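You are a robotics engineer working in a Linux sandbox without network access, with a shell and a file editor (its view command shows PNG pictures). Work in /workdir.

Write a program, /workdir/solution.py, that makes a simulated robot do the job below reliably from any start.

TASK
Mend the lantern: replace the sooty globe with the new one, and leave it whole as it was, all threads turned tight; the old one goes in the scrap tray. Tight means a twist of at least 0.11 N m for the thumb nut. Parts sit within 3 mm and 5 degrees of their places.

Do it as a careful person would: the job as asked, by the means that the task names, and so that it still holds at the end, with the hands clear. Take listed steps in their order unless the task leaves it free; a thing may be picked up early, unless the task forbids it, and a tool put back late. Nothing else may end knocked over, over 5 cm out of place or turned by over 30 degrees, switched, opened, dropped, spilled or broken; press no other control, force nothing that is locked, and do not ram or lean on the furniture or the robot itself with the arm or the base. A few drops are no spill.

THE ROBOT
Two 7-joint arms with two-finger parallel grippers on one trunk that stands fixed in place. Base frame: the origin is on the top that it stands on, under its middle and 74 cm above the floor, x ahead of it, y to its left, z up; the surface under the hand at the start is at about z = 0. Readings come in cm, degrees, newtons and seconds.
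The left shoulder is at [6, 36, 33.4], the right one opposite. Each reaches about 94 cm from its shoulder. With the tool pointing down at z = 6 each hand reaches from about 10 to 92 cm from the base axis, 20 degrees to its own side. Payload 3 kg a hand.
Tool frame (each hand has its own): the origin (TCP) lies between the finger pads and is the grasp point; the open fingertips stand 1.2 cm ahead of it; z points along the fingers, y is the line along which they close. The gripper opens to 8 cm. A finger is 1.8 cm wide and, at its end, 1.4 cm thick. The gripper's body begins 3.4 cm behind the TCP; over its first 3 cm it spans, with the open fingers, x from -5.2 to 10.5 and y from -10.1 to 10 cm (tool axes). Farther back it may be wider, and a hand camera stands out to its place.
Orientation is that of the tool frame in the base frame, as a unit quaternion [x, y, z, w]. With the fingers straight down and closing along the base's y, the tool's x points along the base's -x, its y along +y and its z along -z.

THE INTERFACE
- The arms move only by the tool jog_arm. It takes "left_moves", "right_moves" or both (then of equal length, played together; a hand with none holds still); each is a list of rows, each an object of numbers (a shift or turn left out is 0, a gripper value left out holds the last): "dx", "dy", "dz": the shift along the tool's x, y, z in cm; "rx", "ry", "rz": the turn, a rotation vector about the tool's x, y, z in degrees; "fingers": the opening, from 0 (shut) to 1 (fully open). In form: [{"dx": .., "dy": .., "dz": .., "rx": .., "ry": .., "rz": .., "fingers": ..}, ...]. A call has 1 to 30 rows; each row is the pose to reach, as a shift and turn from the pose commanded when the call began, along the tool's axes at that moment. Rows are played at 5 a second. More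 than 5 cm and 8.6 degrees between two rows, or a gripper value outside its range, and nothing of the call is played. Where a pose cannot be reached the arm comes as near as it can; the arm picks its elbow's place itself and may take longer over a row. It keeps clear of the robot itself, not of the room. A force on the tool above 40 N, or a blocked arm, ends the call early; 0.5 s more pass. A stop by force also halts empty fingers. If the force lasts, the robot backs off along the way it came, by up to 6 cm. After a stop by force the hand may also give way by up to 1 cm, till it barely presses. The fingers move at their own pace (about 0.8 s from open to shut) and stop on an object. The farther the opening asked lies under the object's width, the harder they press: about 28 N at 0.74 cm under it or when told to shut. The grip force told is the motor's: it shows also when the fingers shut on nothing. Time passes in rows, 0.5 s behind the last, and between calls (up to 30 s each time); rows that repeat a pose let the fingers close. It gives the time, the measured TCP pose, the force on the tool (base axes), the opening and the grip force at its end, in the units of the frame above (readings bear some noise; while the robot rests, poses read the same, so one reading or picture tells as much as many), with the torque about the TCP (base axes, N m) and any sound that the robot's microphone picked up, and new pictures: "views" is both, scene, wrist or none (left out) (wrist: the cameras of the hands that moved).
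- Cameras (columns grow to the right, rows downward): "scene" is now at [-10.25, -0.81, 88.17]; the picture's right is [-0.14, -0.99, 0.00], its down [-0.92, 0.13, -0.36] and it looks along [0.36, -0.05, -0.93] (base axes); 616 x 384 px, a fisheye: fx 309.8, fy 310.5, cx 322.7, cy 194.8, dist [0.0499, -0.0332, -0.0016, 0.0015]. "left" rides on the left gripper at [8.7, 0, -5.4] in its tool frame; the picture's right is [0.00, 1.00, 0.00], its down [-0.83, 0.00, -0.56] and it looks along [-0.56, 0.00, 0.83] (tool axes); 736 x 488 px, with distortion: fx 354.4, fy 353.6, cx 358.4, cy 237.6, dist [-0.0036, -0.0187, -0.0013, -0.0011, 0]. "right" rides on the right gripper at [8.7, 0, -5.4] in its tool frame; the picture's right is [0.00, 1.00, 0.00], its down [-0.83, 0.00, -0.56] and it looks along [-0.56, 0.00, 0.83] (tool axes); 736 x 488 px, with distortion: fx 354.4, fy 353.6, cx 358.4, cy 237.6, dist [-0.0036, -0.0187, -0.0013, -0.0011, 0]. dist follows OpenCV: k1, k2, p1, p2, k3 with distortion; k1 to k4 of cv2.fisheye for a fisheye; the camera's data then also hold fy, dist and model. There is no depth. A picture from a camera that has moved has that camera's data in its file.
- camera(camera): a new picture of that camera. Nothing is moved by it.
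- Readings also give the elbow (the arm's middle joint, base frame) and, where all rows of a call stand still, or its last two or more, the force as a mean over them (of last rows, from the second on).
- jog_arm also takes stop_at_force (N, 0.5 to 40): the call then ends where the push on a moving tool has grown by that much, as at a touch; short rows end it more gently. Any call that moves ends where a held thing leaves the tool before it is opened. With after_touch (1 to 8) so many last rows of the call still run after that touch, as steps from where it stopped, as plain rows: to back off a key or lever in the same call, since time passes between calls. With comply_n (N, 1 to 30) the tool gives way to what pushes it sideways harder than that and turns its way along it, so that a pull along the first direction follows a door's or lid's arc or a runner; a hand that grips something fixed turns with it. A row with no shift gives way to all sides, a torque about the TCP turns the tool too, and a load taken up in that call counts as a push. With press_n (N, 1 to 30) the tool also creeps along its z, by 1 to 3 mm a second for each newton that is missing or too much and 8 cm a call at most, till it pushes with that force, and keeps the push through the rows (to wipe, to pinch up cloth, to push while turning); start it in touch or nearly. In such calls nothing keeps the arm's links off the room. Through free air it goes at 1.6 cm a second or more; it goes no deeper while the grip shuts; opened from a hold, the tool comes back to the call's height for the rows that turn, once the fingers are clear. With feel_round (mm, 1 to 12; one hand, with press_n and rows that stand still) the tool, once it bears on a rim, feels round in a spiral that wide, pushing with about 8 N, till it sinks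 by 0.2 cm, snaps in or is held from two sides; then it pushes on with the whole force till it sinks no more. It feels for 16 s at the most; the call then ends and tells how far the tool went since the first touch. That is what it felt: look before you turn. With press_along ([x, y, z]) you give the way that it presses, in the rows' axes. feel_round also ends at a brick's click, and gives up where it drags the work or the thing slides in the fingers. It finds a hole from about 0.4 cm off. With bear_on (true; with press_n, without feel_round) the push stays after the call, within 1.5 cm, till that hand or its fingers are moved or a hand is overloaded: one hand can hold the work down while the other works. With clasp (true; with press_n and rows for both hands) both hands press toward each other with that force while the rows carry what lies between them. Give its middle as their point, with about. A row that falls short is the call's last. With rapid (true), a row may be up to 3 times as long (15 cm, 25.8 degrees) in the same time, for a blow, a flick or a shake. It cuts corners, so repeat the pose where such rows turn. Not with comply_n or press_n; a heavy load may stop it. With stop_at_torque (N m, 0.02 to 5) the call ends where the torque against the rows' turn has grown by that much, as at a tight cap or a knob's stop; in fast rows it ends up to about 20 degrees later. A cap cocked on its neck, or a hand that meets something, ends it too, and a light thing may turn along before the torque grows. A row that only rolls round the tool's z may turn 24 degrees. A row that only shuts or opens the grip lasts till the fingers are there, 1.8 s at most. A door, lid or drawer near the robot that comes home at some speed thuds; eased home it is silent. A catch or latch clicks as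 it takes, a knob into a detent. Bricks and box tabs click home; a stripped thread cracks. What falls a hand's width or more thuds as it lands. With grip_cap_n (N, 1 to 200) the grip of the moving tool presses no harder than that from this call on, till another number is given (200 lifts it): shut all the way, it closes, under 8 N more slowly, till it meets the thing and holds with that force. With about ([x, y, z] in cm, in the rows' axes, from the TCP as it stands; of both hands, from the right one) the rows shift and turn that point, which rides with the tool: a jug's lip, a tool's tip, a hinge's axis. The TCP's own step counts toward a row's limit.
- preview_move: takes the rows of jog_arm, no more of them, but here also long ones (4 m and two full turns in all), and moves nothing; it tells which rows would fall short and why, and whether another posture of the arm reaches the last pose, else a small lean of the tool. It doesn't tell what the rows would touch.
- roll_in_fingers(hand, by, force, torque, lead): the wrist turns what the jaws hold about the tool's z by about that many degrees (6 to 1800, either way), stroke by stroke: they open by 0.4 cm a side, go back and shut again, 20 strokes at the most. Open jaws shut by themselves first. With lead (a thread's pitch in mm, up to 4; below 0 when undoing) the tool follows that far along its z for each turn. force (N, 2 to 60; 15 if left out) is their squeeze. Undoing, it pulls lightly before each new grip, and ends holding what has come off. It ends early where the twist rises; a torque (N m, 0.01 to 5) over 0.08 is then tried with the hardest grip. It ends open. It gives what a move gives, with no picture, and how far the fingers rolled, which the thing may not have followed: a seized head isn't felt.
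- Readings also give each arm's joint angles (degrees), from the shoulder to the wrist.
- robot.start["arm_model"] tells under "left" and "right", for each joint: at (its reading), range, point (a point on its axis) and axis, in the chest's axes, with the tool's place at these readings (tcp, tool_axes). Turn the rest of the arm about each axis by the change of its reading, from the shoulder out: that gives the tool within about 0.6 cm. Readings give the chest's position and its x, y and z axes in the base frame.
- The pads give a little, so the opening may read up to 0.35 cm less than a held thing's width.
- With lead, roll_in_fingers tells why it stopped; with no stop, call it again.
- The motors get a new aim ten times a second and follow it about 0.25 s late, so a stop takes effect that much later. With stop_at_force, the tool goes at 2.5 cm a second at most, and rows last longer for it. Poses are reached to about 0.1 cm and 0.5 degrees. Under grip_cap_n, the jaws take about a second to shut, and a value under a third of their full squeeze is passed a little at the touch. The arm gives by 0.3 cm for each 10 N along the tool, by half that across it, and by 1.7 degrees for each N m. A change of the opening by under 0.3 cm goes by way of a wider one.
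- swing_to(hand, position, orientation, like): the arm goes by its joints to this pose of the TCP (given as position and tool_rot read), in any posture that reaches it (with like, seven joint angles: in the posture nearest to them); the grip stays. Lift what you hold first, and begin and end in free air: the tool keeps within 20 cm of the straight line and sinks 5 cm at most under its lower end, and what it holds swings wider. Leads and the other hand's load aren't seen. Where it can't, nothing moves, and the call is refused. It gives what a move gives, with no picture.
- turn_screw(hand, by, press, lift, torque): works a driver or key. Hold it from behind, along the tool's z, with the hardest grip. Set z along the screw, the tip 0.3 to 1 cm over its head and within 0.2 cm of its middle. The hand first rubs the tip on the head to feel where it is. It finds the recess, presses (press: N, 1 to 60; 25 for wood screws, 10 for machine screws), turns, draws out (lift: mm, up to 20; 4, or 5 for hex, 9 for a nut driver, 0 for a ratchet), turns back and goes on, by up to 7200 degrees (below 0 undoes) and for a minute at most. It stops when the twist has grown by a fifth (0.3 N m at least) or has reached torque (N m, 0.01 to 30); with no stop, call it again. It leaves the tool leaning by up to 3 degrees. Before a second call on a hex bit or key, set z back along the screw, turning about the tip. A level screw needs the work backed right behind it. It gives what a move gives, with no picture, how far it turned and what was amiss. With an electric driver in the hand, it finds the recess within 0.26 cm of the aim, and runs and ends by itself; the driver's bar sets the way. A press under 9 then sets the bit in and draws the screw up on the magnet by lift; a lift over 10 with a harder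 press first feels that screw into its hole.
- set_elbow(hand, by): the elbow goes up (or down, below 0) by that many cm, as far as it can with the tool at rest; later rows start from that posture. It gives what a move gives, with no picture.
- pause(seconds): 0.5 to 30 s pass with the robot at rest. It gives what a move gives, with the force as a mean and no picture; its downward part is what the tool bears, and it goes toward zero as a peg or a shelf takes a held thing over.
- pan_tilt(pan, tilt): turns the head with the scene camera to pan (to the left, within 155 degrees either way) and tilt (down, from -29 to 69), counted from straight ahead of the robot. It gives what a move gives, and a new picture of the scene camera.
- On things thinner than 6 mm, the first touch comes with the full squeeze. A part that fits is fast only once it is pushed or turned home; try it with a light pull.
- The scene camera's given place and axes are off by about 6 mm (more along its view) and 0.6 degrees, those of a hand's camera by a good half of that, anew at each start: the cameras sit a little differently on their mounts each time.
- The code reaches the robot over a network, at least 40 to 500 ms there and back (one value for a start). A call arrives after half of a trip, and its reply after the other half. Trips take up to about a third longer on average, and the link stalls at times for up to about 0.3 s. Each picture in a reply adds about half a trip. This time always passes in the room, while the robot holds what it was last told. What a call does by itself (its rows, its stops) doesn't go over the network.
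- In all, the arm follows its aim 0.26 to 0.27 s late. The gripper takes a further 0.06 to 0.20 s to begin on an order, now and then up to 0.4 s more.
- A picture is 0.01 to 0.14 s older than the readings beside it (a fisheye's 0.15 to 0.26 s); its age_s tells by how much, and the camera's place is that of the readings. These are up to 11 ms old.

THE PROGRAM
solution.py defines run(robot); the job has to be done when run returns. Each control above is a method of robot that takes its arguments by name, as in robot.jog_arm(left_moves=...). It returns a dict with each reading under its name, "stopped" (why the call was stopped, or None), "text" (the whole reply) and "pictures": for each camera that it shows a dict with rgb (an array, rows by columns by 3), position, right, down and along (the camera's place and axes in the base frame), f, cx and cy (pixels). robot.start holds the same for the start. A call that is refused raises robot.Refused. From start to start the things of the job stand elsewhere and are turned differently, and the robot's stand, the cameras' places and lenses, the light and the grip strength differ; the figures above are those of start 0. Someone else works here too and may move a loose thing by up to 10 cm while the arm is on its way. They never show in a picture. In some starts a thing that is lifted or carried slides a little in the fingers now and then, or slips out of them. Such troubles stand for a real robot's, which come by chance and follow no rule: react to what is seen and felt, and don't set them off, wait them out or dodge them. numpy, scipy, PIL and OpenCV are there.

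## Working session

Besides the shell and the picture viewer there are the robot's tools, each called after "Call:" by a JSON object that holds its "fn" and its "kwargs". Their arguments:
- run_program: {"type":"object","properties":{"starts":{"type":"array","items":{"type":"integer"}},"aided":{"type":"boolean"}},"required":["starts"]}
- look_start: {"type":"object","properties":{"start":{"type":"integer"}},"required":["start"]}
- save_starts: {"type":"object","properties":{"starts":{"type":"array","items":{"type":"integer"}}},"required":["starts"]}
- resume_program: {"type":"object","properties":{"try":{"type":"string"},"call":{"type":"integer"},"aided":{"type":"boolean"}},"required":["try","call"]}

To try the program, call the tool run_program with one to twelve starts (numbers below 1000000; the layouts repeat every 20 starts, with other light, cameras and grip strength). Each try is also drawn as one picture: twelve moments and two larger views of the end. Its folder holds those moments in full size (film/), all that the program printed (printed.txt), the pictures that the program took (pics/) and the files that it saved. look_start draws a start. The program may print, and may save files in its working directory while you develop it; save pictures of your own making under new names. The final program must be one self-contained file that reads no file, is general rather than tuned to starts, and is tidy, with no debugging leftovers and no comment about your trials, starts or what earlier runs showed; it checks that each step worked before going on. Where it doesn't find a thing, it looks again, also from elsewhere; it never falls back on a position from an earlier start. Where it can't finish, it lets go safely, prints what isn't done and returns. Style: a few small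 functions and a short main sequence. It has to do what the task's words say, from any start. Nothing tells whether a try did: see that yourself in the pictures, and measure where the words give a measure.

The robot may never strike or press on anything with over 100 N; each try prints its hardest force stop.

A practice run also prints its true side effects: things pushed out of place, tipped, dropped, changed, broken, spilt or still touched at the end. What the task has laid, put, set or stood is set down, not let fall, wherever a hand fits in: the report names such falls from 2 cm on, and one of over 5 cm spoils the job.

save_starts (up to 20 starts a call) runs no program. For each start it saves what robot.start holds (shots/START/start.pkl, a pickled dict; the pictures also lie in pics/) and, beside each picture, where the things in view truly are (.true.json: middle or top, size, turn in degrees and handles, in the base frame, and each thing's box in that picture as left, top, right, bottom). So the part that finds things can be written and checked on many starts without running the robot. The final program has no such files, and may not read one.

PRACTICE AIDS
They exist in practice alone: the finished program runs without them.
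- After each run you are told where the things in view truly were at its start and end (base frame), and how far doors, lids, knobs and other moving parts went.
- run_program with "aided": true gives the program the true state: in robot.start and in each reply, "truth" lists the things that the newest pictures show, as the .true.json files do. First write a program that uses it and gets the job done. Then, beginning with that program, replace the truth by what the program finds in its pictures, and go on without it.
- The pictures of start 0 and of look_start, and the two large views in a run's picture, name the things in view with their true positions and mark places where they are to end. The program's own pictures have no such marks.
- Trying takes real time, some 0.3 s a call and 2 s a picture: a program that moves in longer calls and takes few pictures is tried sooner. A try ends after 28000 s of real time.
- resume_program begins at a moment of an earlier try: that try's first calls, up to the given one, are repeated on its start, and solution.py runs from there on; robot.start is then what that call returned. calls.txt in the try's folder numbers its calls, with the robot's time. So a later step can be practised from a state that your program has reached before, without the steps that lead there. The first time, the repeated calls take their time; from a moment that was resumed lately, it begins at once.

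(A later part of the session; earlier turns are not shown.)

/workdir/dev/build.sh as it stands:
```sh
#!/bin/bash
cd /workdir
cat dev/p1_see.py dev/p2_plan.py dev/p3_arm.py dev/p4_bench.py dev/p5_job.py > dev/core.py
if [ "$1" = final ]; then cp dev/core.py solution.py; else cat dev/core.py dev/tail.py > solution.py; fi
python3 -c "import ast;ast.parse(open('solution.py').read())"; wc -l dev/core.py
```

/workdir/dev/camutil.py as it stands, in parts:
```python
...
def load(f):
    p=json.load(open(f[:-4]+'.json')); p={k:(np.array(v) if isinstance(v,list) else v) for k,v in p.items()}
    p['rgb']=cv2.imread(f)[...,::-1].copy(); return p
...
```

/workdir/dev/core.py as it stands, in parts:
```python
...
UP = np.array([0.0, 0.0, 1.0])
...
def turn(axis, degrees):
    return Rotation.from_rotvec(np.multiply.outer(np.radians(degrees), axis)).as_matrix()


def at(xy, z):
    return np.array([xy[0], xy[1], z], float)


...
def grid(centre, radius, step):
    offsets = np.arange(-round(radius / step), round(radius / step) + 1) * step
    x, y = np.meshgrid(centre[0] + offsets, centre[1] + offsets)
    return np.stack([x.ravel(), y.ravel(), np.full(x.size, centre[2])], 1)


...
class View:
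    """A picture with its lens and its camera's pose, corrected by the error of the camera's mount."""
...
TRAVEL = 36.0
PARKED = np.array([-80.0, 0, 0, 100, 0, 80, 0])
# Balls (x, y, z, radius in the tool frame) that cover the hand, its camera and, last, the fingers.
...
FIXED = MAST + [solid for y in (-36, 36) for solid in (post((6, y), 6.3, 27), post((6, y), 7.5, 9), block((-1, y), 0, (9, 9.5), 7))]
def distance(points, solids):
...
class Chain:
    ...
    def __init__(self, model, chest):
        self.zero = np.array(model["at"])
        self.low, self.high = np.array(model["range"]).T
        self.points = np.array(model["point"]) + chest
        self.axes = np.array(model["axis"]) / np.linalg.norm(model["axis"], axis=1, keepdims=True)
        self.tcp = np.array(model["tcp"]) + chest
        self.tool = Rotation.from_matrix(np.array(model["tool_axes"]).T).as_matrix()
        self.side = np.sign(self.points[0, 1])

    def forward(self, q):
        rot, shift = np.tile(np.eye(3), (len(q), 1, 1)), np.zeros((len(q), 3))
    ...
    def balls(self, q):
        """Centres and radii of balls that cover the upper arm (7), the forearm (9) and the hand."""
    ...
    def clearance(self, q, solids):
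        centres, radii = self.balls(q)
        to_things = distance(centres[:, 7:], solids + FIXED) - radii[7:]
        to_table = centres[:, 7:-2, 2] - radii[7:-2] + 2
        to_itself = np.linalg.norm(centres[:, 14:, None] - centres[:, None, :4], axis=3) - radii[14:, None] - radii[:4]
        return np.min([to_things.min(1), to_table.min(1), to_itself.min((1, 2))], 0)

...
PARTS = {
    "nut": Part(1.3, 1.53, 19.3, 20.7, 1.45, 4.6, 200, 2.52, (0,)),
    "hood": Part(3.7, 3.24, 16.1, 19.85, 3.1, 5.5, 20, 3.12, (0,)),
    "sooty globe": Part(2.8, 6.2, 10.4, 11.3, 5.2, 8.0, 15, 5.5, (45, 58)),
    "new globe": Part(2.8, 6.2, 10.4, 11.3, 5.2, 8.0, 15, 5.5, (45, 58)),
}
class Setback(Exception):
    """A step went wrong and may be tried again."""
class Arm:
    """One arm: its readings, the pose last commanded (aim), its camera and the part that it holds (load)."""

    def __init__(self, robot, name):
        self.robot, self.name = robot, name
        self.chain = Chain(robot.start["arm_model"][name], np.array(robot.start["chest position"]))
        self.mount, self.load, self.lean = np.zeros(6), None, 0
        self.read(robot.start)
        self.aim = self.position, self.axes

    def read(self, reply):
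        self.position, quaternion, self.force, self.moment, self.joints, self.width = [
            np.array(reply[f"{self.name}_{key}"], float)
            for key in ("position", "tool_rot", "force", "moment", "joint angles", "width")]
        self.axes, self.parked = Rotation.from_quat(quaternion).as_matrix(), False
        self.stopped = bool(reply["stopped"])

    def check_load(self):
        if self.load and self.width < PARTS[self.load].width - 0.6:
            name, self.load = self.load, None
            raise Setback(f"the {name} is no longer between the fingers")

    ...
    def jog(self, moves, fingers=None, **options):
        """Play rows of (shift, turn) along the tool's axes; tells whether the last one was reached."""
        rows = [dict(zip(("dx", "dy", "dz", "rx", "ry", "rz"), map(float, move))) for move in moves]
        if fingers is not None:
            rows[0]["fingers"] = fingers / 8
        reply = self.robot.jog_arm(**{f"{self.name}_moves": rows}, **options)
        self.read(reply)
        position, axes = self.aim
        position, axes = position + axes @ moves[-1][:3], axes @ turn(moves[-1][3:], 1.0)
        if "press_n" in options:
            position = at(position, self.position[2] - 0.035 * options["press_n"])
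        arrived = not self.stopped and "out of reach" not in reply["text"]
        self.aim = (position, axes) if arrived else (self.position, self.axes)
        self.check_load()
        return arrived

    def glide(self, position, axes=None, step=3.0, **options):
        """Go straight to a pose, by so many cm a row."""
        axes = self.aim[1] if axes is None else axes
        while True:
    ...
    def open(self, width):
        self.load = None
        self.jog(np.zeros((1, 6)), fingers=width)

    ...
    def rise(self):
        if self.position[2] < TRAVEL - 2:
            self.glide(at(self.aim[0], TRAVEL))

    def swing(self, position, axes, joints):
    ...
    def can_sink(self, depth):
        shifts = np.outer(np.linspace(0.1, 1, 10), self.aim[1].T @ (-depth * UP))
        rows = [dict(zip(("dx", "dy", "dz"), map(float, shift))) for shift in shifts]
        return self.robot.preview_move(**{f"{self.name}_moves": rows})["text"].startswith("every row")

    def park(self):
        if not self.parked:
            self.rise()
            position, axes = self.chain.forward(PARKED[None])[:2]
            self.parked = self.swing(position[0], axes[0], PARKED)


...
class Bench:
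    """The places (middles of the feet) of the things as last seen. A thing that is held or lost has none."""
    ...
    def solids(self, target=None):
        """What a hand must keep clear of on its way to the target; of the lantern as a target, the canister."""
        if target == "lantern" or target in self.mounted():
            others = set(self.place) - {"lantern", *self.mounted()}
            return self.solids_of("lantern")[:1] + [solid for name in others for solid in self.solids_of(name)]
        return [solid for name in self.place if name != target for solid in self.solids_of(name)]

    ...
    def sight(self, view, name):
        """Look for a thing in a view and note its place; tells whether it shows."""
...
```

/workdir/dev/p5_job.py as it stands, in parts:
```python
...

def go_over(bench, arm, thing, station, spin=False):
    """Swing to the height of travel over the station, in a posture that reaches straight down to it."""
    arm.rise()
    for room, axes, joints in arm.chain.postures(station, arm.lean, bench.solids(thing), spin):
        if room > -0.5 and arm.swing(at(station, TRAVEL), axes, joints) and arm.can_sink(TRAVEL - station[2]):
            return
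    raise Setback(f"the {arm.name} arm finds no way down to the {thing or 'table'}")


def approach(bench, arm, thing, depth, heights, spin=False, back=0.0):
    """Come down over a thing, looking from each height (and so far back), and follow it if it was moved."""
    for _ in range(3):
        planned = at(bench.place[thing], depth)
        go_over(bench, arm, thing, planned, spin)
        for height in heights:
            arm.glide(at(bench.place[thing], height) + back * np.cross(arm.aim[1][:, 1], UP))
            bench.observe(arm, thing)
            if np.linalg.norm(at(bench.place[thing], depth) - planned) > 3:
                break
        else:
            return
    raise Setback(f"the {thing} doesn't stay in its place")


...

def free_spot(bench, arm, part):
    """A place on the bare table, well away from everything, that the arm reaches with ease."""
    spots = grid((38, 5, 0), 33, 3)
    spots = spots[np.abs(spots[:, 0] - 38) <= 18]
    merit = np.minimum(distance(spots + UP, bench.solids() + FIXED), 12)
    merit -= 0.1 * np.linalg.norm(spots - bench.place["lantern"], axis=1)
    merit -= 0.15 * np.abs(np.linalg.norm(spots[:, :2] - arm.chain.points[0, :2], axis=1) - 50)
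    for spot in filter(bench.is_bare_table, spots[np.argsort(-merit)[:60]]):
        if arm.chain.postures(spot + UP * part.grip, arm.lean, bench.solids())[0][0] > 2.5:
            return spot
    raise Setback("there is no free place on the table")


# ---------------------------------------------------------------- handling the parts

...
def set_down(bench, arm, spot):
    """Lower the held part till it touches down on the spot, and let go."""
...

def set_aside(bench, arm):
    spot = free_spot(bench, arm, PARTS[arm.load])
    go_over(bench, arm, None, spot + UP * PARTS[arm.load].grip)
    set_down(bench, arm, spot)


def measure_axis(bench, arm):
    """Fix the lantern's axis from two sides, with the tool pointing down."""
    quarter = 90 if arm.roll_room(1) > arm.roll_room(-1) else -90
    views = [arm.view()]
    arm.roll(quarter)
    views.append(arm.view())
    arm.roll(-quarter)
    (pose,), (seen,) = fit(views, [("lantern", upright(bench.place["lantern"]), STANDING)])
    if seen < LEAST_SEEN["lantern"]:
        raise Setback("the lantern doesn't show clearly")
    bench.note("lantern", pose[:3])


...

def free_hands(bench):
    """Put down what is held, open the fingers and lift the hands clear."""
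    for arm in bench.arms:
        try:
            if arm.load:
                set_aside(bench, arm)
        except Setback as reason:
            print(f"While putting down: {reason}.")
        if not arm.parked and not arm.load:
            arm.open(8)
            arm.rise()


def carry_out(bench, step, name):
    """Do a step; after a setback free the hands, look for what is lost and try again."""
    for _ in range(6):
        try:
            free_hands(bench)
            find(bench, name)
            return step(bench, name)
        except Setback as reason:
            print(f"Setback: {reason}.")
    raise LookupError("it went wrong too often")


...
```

```bash
cd /workdir; python3 - <<'EOF'
p='dev/p2_plan.py'; s=open(p).read()
s=s.replace("PARKED = np.array([-80.0, 0, 0, 100, 0, 80, 0])","PARKED = np.array([-130.0, 10, 50, 90, 0, 80, 0])")
s=s.replace("""        self.side = np.sign(self.points[0, 1])
""","""        self.side = np.sign(self.points[0, 1])
        self.other_arm = self.balls(PARKED[None])[0][0, :7] * [1, -1, 1]
""")
s=s.replace("""        return np.min([to_things.min(1), to_table.min(1), to_itself.min((1, 2))], 0)""",
"""        to_other = np.linalg.norm(centres[:, 7:, None] - self.other_arm, axis=3) - radii[7:, None] - 9
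        return np.min([to_things.min(1), to_table.min(1), to_itself.min((1, 2)), to_other.min((1, 2))], 0)""")
open(p,'w').write(s)

p='dev/p3_arm.py'; s=open(p).read()
old=s[s.index('        position, axes = self.aim\n'):s.index('        self.check_load()\n        return arrived')]
new='''        arrived = not self.stopped and "out of reach" not in reply["text"]
        position, axes = self.aim[0] + self.aim[1] @ moves[-1][:3], self.aim[1] @ turn(moves[-1][3:], 1.0)
        if "press_n" in options:
            position, self.trust = at(position, self.position[2] - 0.04 * options["press_n"]), 0.0
        elif np.any(moves):
            position, self.trust = self.position + self.trust * (position - self.position), 0.7
        self.aim = (position, axes) if arrived else (self.position, self.axes)
'''
s=s.replace(old,new)
s=s.replace("        self.aim = self.position, self.axes\n","        self.aim, self.trust = (self.position, self.axes), 0.7\n")
s=s.replace('''    """One arm: its readings, the pose last commanded (aim), its camera and the part that it holds (load)."""''',
'''    """One arm: its readings, its camera, the part that it holds (load) and the pose last commanded (aim).

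    Pressing shifts the aim by an unknown amount; trust is how much the reckoned aim counts against the readings.
    """''')
open(p,'w').write(s)

p='dev/p5_job.py'; s=open(p).read()
old=s[s.index('def free_spot('):s.index('# ---------------------------------------------------------------- handling the parts')]
new='''def free_spots(bench, arm, part):
    """Places on the bare table, well away from everything, that the arm reaches with ease; the best first."""
    spots = grid((38, 5, 0), 33, 3)
    spots = spots[np.abs(spots[:, 0] - 38) <= 18]
    merit = np.minimum(distance(spots + UP, bench.solids() + FIXED), 12)
    merit -= 0.1 * np.linalg.norm(spots - bench.place["lantern"], axis=1)
    merit -= 0.15 * np.abs(np.linalg.norm(spots[:, :2] - arm.chain.points[0, :2], axis=1) - 50)
    merit -= 0.5 * np.maximum(30 - np.linalg.norm(spots[:, :2] - arm.chain.points[0, :2] * [1, -1], axis=1), 0)
    for spot in filter(bench.is_bare_table, spots[np.argsort(-merit)[:60]]):
        if arm.chain.postures(spot + UP * part.grip, arm.lean, bench.solids())[0][0] > 2.5:
            yield spot


'''
s=s.replace(old,new)
old=s[s.index('def go_over('):s.index('def approach(')]
new='''def go_over(bench, arm, thing, station, spin=False):
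    """Swing to the height of travel over the station, in a posture that reaches straight down to it, if any does."""
    arm.rise()
    postures = arm.chain.postures(station, arm.lean, bench.solids(thing), spin)
    return any(room > -0.5 and arm.swing(at(station, TRAVEL), axes, joints) and arm.can_sink(TRAVEL - station[2])
               for room, axes, joints in postures)


'''
s=s.replace(old,new)
s=s.replace('''        go_over(bench, arm, thing, planned, spin)
''','''        if not go_over(bench, arm, thing, planned, spin):
            raise Setback(f"the {arm.name} arm finds no way down to the {thing}")
''')
old=s[s.index('def set_aside('):s.index('def measure_axis(')]
new='''def set_aside(bench, arm):
    part = PARTS[arm.load]
    for spot in free_spots(bench, arm, part):
        if go_over(bench, arm, None, spot + UP * part.grip):
            return set_down(bench, arm, spot)
    raise Setback("there is no free place on the table")


'''
s=s.replace(old,new)
old=s[s.index('def free_hands('):s.index('def carry_out(')]
new='''def free_hands(bench):
    """Put down what is held, open the fingers and lift the hands clear."""
    for arm in bench.arms:
        if arm.load:
            set_aside(bench, arm)
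        if not arm.parked:
            arm.open(8)
            arm.rise()


'''
s=s.replace(old,new)
s=s.replace('''        free_hands(bench)
    for arm in bench.arms:
        arm.park()''','''    for _ in range(3):
        try:
            free_hands(bench)
            for arm in bench.arms:
                arm.park()
        except Setback as reason:
            print(f"Setback: {reason}.")''')
open(p,'w').write(s)
EOF
dev/build.sh; cat > /tmp/t2.py <<'EOF'
import sys; sys.path.insert(0,'dev')
from core import *
import pickle,json
np.set_printoptions(suppress=True, precision=1, linewidth=200)
N={'gas lantern':'lantern','thumb nut':'nut','scrap tray':'tray'}
for s in range(20):
    class R: start=pickle.load(open(f'shots/{s}/start.pkl','rb'))
    b=Bench(R); v=View(R.start['pictures']['scene']); b.overview=v
    T={N.get(o['name'],o['name']):o for o in json.load(open(f'shots/{s}/pics/000_scene.true.json'))['things']}
    b.sight(v,'leaflet')
    for n in ('lantern','tray','new globe'): b.place[n]=at(T[n].get('centre',T[n].get('top')),0); b.heading[n]=T[n]['yaw']
    L=b.place['lantern']
    line=f'{s:2d}'
    for a in b.arms:
        r=lambda t,p,lean=0,spin=False: a.chain.postures(p,lean,b.solids(t),spin)[0][0]
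        line+=f" | {a.name} spin {r('lantern',at(L,20.75),0,True):5.1f} hood {r('lantern',at(L,19.2)):5.1f} globe@lan {r('lantern',at(L,15.6),45):5.1f} tray {r('tray',at(b.place['tray'],5.6),45):5.1f} new {r('new globe',at(b.place['new globe'],5.2),45):5.1f} {r('new globe',at(b.place['new globe'],5.2),58):5.1f} spot {next(free_spots(b,a,PARTS['nut']),[0,0])[:2]}"
    print(line)
EOF
python3 /tmp/t2.py
```

```text
933 dev/core.py
 0 | left spin   6.0 hood   6.0 globe@lan   5.9 tray   5.9 new   1.4   0.2 spot [53 23] | right spin   6.0 hood   6.0 globe@lan   5.9 tray   5.7 new   1.5   0.5 spot [38 17]
 1 | left spin   1.5 hood   1.1 globe@lan   5.9 tray   5.9 new   5.8   5.0 spot [50 38] | right spin   6.0 hood   6.0 globe@lan   5.8 tray   5.5 new  -0.2  -0.7 spot [35  2]
 2 | left spin   6.0 hood   6.0 globe@lan   5.9 tray   5.2 new   1.9   1.2 spot [50 14] | right spin   6.0 hood   6.0 globe@lan   5.9 tray   2.0 new   4.2   3.6 spot [32 20]
 3 | left spin -10.0 hood -10.0 globe@lan   5.9 tray   5.7 new   0.0   1.3 spot [56 38] | right spin   1.2 hood   1.3 globe@lan   5.7 tray   4.5 new  -0.3  -1.0 spot [ 56 -28]
 4 | left spin   1.2 hood   0.8 globe@lan   5.9 tray   5.9 new   5.9   5.1 spot [41  5] | right spin   6.0 hood   6.0 globe@lan   5.9 tray   5.6 new   5.6   3.9 spot [41  5]
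 5 | left spin -10.0 hood -10.0 globe@lan   5.9 tray   5.0 new   5.9   5.1 spot [38 -1] | right spin   0.7 hood   5.8 globe@lan   5.6 tray   5.0 new   1.8   2.1 spot [32  8]
 6 | left spin -10.0 hood -10.0 globe@lan   5.9 tray   5.7 new   5.7   4.9 spot [56 32] | right spin   2.9 hood   5.8 globe@lan   5.7 tray   5.8 new   5.2   4.4 spot [35  8]
 7 | left spin   4.0 hood   3.7 globe@lan   5.9 tray   5.9 new   5.9   5.0 spot [53 17] | right spin   6.0 hood   6.0 globe@lan   5.9 tray   5.9 new   5.9   4.9 spot [44 -1]
 8 | left spin   6.0 hood   6.0 globe@lan   5.9 tray   5.9 new   5.8   4.9 spot [50 14] | right spin   6.0 hood   6.0 globe@lan   5.9 tray   4.3 new   5.8   4.8 spot [ 41 -19]
 9 | left spin   6.0 hood   6.0 globe@lan   5.9 tray   5.6 new   5.8   4.9 spot [38  2] | right spin   5.5 hood   5.1 globe@lan   5.9 tray   5.9 new   5.9   5.1 spot [38  2]
10 | left spin   6.0 hood   6.0 globe@lan   5.9 tray   3.0 new   5.3   4.8 spot [50 14] | right spin   6.0 hood   6.0 globe@lan   5.9 tray   3.3 new   5.9   5.0 spot [38 11]
11 | left spin   6.0 hood   5.8 globe@lan   5.9 tray   5.9 new   5.3   4.9 spot [50 11] | right spin   6.0 hood   6.0 globe@lan   5.9 tray   5.9 new   2.9   1.7 spot [50  8]
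12 | left spin -10.0 hood -10.0 globe@lan   5.9 tray   4.7 new   1.1   0.1 spot [44  5] | right spin   2.2 hood   5.7 globe@lan   5.7 tray   4.3 new   1.1   0.0 spot [35  5]
13 | left spin   6.0 hood   6.0 globe@lan   5.9 tray   5.8 new   4.3   4.8 spot [50 14] | right spin   6.0 hood   6.0 globe@lan   5.9 tray   5.7 new   5.5   4.8 spot [ 41 -13]
14 | left spin   6.0 hood   6.0 globe@lan   5.9 tray   5.6 new   5.9   5.1 spot [50 14] | right spin   6.0 hood   6.0 globe@lan   5.9 tray   5.6 new   5.7   4.8 spot [20  8]
15 | left spin   6.0 hood   6.0 globe@lan   5.9 tray   5.9 new   5.9   5.1 spot [56 38] | right spin   6.0 hood   6.0 globe@lan   5.8 tray   5.9 new   2.8   0.4 spot [32 -4]
16 | left spin   6.0 hood   6.0 globe@lan   5.9 tray   5.6 new   5.8   4.9 spot [56 32] | right spin   6.0 hood   6.0 globe@lan   5.9 tray   5.9 new   4.4   2.8 spot [26 23]
17 | left spin   6.0 hood   6.0 globe@lan   5.9 tray   5.2 new   4.6   5.0 spot [50 17] | right spin   6.0 hood   6.0 globe@lan   5.9 tray   5.5 new   4.2   4.7 spot [26 11]
18 | left spin   6.0 hood   6.0 globe@lan   5.8 tray   4.0 new   5.9   5.1 spot [50 14] | right spin   6.0 hood   6.0 globe@lan   5.9 tray   5.1 new   5.7   4.7 spot [20 11]
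19 | left spin   4.2 hood   3.9 globe@lan   5.9 tray   5.9 new   5.8   4.9 spot [38  5] | right spin   5.0 hood   4.5 globe@lan   5.9 tray   5.9 new   5.8   4.8 spot [35  8]
```

Call:
{"fn": "run_program", "kwargs": {"starts": [0,5,14], "aided": true}}

```text
start 0: the program ran to its end; ended at 755 s after 433 calls; force stops 0; side effects: none; picture: runs/012_start0/film.png
truly, at the start (base frame, cm): gas lantern middle [25.0, 5.0, 10.4], turned -98.0 degrees; new globe middle [10.4, 15.8, 3.1], turned 119.0 degrees; hood middle [25.0, 5.0, 17.7], turned -98.0 degrees; thumb nut middle [25.0, 5.0, 20.1], turned -98.0 degrees; sooty globe middle [25.0, 5.0, 13.5], turned -98.0 degrees; scrap tray top [26.4, -11.7, 0.4], turned -83.0 degrees; leaflet middle [56.8, -12.7, 13.3], turned -91.0 degrees
truly, at the end (base frame, cm): gas lantern middle [25.7, 6.1, 10.4], turned -100.0 degrees; new globe middle [25.7, 6.1, 13.5], turned 150.0 degrees; hood middle [25.8, 6.1, 17.7], turned -126.0 degrees; thumb nut middle [25.7, 6.1, 20.0], turned 80.0 degrees; sooty globe middle [26.0, -10.9, 3.5], turned 177.0 degrees; scrap tray top [26.4, -11.7, 0.4], turned -83.0 degrees
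 0 yaw -98.0
      sight v80 call 416 lantern True score 0.53 [25.5   5.72  0.  ] true [25.5   5.8   0.05]
        fit sight v[80] nut [25.48  5.75 19.28  0.    0.  ] seen 0.88 err [-0.02 -0.05  0.03] tilt 0 yaw 84.0
      sight v80 call 416 nut True score 0.91 [25.48  5.75 19.28] true [25.5   5.8  19.25]
417  724.9 r open<reach_for           p[25.4   5.72 25.11] F[ 0.8  0.1 -0.8] Mz-0.01 w4.6 q7 -40 
418  725.9 r reach_for<tighten        p[25.47  5.64 23.72] F[ 0.2 -0.3 -0.7] Mz-0.03 w4.6 q7 -40 
419  728.3 r reach_for<tighten        p[25.46  5.77 20.85] F[ 0.9 -0.1  0.5] Mz0.01 w4.6 q7 -40 
420  729.7 r open<regrip_nut          p[25.45  5.77 20.85] F[ 0.7 -0.3 -0.5] Mz0.02 w4.24 q7 -40 
421  731.9 r roll<regrip_nut          p[25.49  5.77 20.82] F[ 0.  -0.1  0.8] Mz-0.01 w4.24 q7 -189 
        fit regrip_nut v[81] nut [25.52  5.75 19.26  0.    0.  ] seen 0.91 err [ 0.02 -0.05  0.01] tilt 0 yaw 84.0
423  733.3 r regrip_nut<screw_tight   p[25.58  5.77 20.67] F[-0.6  0.9 -0.7] Mz0.02 w4.24 q7 -189 
424  734.5 r close_on<regrip_nut      p[25.55  5.77 20.67] F[-0.6 -0.5  0.3] Mz0.02 w2.49 q7 -189 
425  736.1 r roll<screw_tight         p[25.61  5.89 20.52] F[-1.2 -0.8  0.7] Mz0.05 w2.48 q7 -187 stopped in row 5 (right hand): the torque grew by the amount asked; the commanded pose is now the measured one
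426  738.7 r roll<screw_tight         p[25.7   6.07 20.52] F[-1.9  0.1 13.9] Mz0.13 w2.47 q7 -183 
427  741.4 r roll<screw_tight         p[25.74  6.09 20.52] F[-0.4 -0.3 16.9] Mz0.26 w2.47 q7 -179 
428  742.8 r open<let_go              p[25.75  6.08 20.51] F[ 0.9 -0.5  0.1] Mz0.01 w4.57 q7 -179 
429  744.5 r let_go<tighten           p[25.71  5.82 24.72] F[-0.2 -0.3  0.4] Mz-0.05 w4.57 q7 -179 
        fit sight v[82] lantern [25.72  6.03  0.    0.    0.  ] seen 0.27 err [ 0.02 -0.07 -0.05] tilt 0 yaw -100.0
      sight v82 call 430 lantern True score 0.50 [25.72  6.03  0.  ] true [25.7   6.1   0.05]
        fit sight v[82] nut [25.73  6.04 19.34  0.    0.  ] seen 0.89 err [ 0.03 -0.06  0.09] tilt 0 yaw 80.0
      sight v82 call 430 nut True score 0.93 [25.73  6.04 19.34] true [25.7   6.1  19.25]
The lantern is mended.
431  746.1 r open<free_hands          p[25.71  5.83 24.71] F[ 0.5 -0.1 -0.5] Mz0.0 w7.98 q7 -179 
432  747.8 r rise<free_hands          p[25.67  5.85 35.85] F[ 0.6 -0.3  0.8] Mz-0.01 w7.98 q7 -179 
433  755.0 r swing<park               p[ 14.23 -96.42  47.47] F[ 0.5  0.5 -0.6] Mz0.02 w7.98 q7 -0 
END clock 755.0 calls 433 views 83 cpu 53.161897081

start 5: the program ran to its end; ended at 732 s after 392 calls; force stops 0; side effects: none; picture: runs/012_start5/film.png
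truly, at the start (base frame, cm): gas lantern middle [21.7, 21.9, 10.4], turned -117.0 degrees; new globe middle [29.0, 34.9, 3.1], turned 137.0 degrees; hood middle [21.7, 21.9, 17.7], turned -117.0 degrees; thumb nut middle [21.7, 21.9, 20.1], turned -117.0 degrees; sooty globe middle [21.7, 21.9, 13.5], turned -117.0 degrees; scrap tray top [13.3, 0.1, 0.4], turned -81.0 degrees; leaflet middle [59.8, -5.2, 13.3], turned -93.0 degrees
truly, at the end (base frame, cm): gas lantern middle [22.0, 23.7, 10.4], turned -111.0 degrees; new globe middle [21.9, 23.7, 13.5], turned 131.0 degrees; hood middle [22.0, 23.7, 17.7], turned -158.0 degrees; thumb nut middle [22.0, 23.7, 20.0], turned -75.0 degrees; sooty globe middle [13.0, -0.1, 3.5], turned -89.0 degrees; scrap tray top [13.3, 0.1, 0.4], turned -81.0 degrees
Mz-0.04 w4.59 q7 -29 
373  687.3 r reach_for<tighten        p[21.88 23.5  20.73] F[0.1 0.2 0.3] Mz0.01 w4.59 q7 -28 
374  688.7 r open<regrip_nut          p[21.88 23.5  20.74] F[ 0.2 -0.2 -0.2] Mz0.01 w4.22 q7 -28 
375  691.3 r roll<regrip_nut          p[21.87 23.41 20.81] F[0.1 0.3 0. ] Mz-0.01 w4.22 q7 -183 
        fit regrip_nut v[70] nut [21.89 23.45 19.26  0.    0.  ] seen 0.92 err [-0.01 -0.05 -0.09] tilt 0 yaw 12.0
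377  693.0 r regrip_nut<screw_tight   p[21.87 23.41 20.68] F[ 0.5 -0.3  0.1] Mz0.0 w4.22 q7 -182 
378  694.6 r close_on<regrip_nut      p[21.9  23.41 20.69] F[ 0.8 -0.8 -0.8] Mz0.03 w2.47 q7 -182 
379  698.7 r roll<screw_tight         p[21.79 23.51 20.59] F[-0.9  0.2 -0.1] Mz0.03 w2.47 q7 -125 stopped in row 14 (right hand): the torque grew by the amount asked; the commanded pose is now the measured one
380  701.5 r roll<screw_tight         p[21.79 23.66 20.56] F[-1.6 -3.4 15.6] Mz0.06 w2.47 q7 -121 
381  704.2 r roll<screw_tight         p[21.8  23.68 20.53] F[-2.  -3.9 14.2] Mz0.07 w2.47 q7 -117 
382  707.0 r roll<screw_tight         p[21.8  23.68 20.52] F[-2.8  0.6 14.8] Mz0.03 w2.47 q7 -114 
383  709.8 r roll<screw_tight         p[21.81 23.68 20.52] F[-1.3  0.1 14.3] Mz0.1 w2.47 q7 -110 
384  712.6 r roll<screw_tight         p[21.81 23.68 20.51] F[-1.   0.6 14.4] Mz0.08 w2.47 q7 -106 
385  715.4 r roll<screw_tight         p[21.89 23.68 20.52] F[-1.7 -0.1 16.9] Mz0.11 w2.47 q7 -102 
386  718.1 r roll<screw_tight         p[21.94 23.66 20.52] F[ 0.6 -1.8 13.7] Mz0.18 w2.47 q7 -98 
387  719.7 r open<let_go              p[21.94 23.65 20.51] F[-0.8 -0.6  0.1] Mz-0.03 w4.59 q7 -98 
388  721.5 r let_go<tighten           p[21.85 23.49 24.73] F[-0.4  0.4  0. ] Mz0.02 w4.59 q7 -99 
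        fit sight v[71] lantern [21.94 23.69  0.    0.    0.  ] seen 0.26 err [-0.06 -0.01 -0.05] tilt 0 yaw -111.0
      sight v71 call 389 lantern True score 0.53 [21.94 23.69  0.  ] true [22.   23.7   0.05]
        fit sight v[71] nut [21.94 23.66 19.28  0.    0.  ] seen 0.91 err [-0.06 -0.04  0.03] tilt 0 yaw -75.0
      sight v71 call 389 nut True score 1.00 [21.94 23.66 19.28] true [22.   23.7  19.25]
The lantern is mended.
390  723.4 r open<free_hands          p[21.85 23.48 24.7 ] F[0.1 0.  0.5] Mz0.04 w7.97 q7 -99 
391  725.2 r rise<free_hands          p[21.84 23.43 36.01] F[-0.1  0.8 -0.5] Mz0.0 w7.97 q7 -101 
392  732.2 r swing<park               p[ 14.25 -96.33  47.52] F[ 0.6  0.1 -0.1] Mz0.0 w7.97 q7 -0 
END clock 732.2 calls 392 views 72 cpu 38.680000885

start 14: the program ran to its end; ended at 870 s after 484 calls; force stops 0; side effects: none; picture: runs/012_start14/film.png
truly, at the start (base frame, cm): gas lantern middle [37.4, 0.6, 10.4], turned -124.0 degrees; new globe middle [25.9, 23.5, 3.1], turned -93.0 degrees; hood middle [37.4, 0.6, 17.7], turned -124.0 degrees; thumb nut middle [37.4, 0.6, 20.1], turned -124.0 degrees; sooty globe middle [37.4, 0.6, 13.5], turned -124.0 degrees; scrap tray top [20.2, -23.0, 0.4], turned -128.0 degrees; leaflet middle [60.3, -25.3, 13.3], turned -102.0 degrees
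truly, at the end (base frame, cm): gas lantern middle [38.9, 2.8, 10.4], turned -139.0 degrees; new globe middle [38.9, 2.9, 13.5], turned -116.0 degrees; hood middle [38.9, 2.9, 17.7], turned -169.0 degrees; thumb nut middle [38.9, 2.8, 20.0], turned -32.0 degrees; sooty globe middle [20.0, -22.8, 3.5], turned -117.0 degrees; scrap tray top [20.2, -23.0, 0.4], turned -128.0 degrees
-0.  ] tilt 0 yaw -28.0
      sight v86 call 465 nut True score 0.96 [38.74  2.56 19.25] true [38.7   2.6  19.25]
466  833.8 r open<reach_for           p[38.73  2.56 25.23] F[-0.2 -0.5 -0.6] Mz0.02 w4.55 q7 -40 
467  834.9 r reach_for<tighten        p[38.75  2.54 23.81] F[ 0.8 -0.5 -0.8] Mz0.03 w4.55 q7 -40 
468  837.4 r reach_for<tighten        p[38.73  2.55 20.62] F[-0.6 -0.5  0.5] Mz0.05 w4.55 q7 -40 
469  838.8 r open<regrip_nut          p[38.73  2.55 20.61] F[ 0.9  0.1 -0.4] Mz-0.01 w4.16 q7 -40 
470  841.1 r roll<regrip_nut          p[38.75  2.58 20.62] F[-0.2  0.6 -0.3] Mz-0.01 w4.16 q7 -189 
        fit regrip_nut v[87] nut [38.79  2.61 19.27  0.    0.  ] seen 0.78 err [0.09 0.01 0.02] tilt 0 yaw -28.0
472  842.6 r regrip_nut<screw_tight   p[38.76  2.59 20.71] F[ 0.8 -0.4 -0.4] Mz0.01 w4.16 q7 -189 
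473  843.9 r close_on<regrip_nut      p[38.75  2.59 20.7 ] F[-0.6  0.9  0.3] Mz-0.02 w2.51 q7 -189 
474  845.5 r roll<screw_tight         p[38.79  2.64 20.53] F[ 0.1 -1.1  1. ] Mz0.05 w2.51 q7 -188 stopped in row 5 (right hand): the torque grew by the amount asked; the commanded pose is now the measured one
475  848.2 r roll<screw_tight         p[38.8   2.78 20.52] F[-2.3  1.  14.2] Mz0.13 w2.49 q7 -184 
476  850.9 r roll<screw_tight         p[38.82  2.78 20.52] F[-3.6  0.2 13.5] Mz0.11 w2.48 q7 -180 
477  853.6 r roll<screw_tight         p[38.88  2.82 20.52] F[-0.7  1.7 14.6] Mz0.17 w2.48 q7 -176 
478  856.3 r roll<screw_tight         p[38.9   2.81 20.52] F[-1.2  0.3 16.1] Mz0.18 w2.48 q7 -172 
479  858.0 r open<let_go              p[38.89  2.8  20.51] F[ 0.1  0.2 -0.4] Mz0.02 w4.59 q7 -172 
480  859.7 r let_go<tighten           p[38.85  2.64 24.81] F[0.1 0.1 0.2] Mz0.0 w4.59 q7 -172 
        fit sight v[88] lantern [38.99  2.8   0.    0.    0.  ] seen 0.26 err [ 0.09  0.   -0.05] tilt 0 yaw -139.0
      sight v88 call 481 lantern True score 0.51 [38.99  2.8   0.  ] true [38.9   2.8   0.05]
        fit sight v[88] nut [38.97  2.81 19.28  0.    0.  ] seen 0.91 err [0.07 0.01 0.03] tilt 0 yaw -32.0
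      sight v88 call 481 nut True score 0.93 [38.97  2.81 19.28] true [38.9   2.8  19.25]
The lantern is mended.
482  861.5 r open<free_hands          p[38.86  2.64 24.79] F[ 0.7 -0.1 -0.3] Mz0.03 w7.97 q7 -173 
483  863.2 r rise<free_hands          p[38.79  2.63 36.05] F[-0.1  0.  -0.2] Mz-0.01 w7.97 q7 -174 
484  870.4 r swing<park               p[ 14.24 -96.36  47.48] F[-0.4  0.5 -0.4] Mz0.03 w7.97 q7 -1 
END clock 870.4 calls 484 views 89 cpu 52.262376421
```

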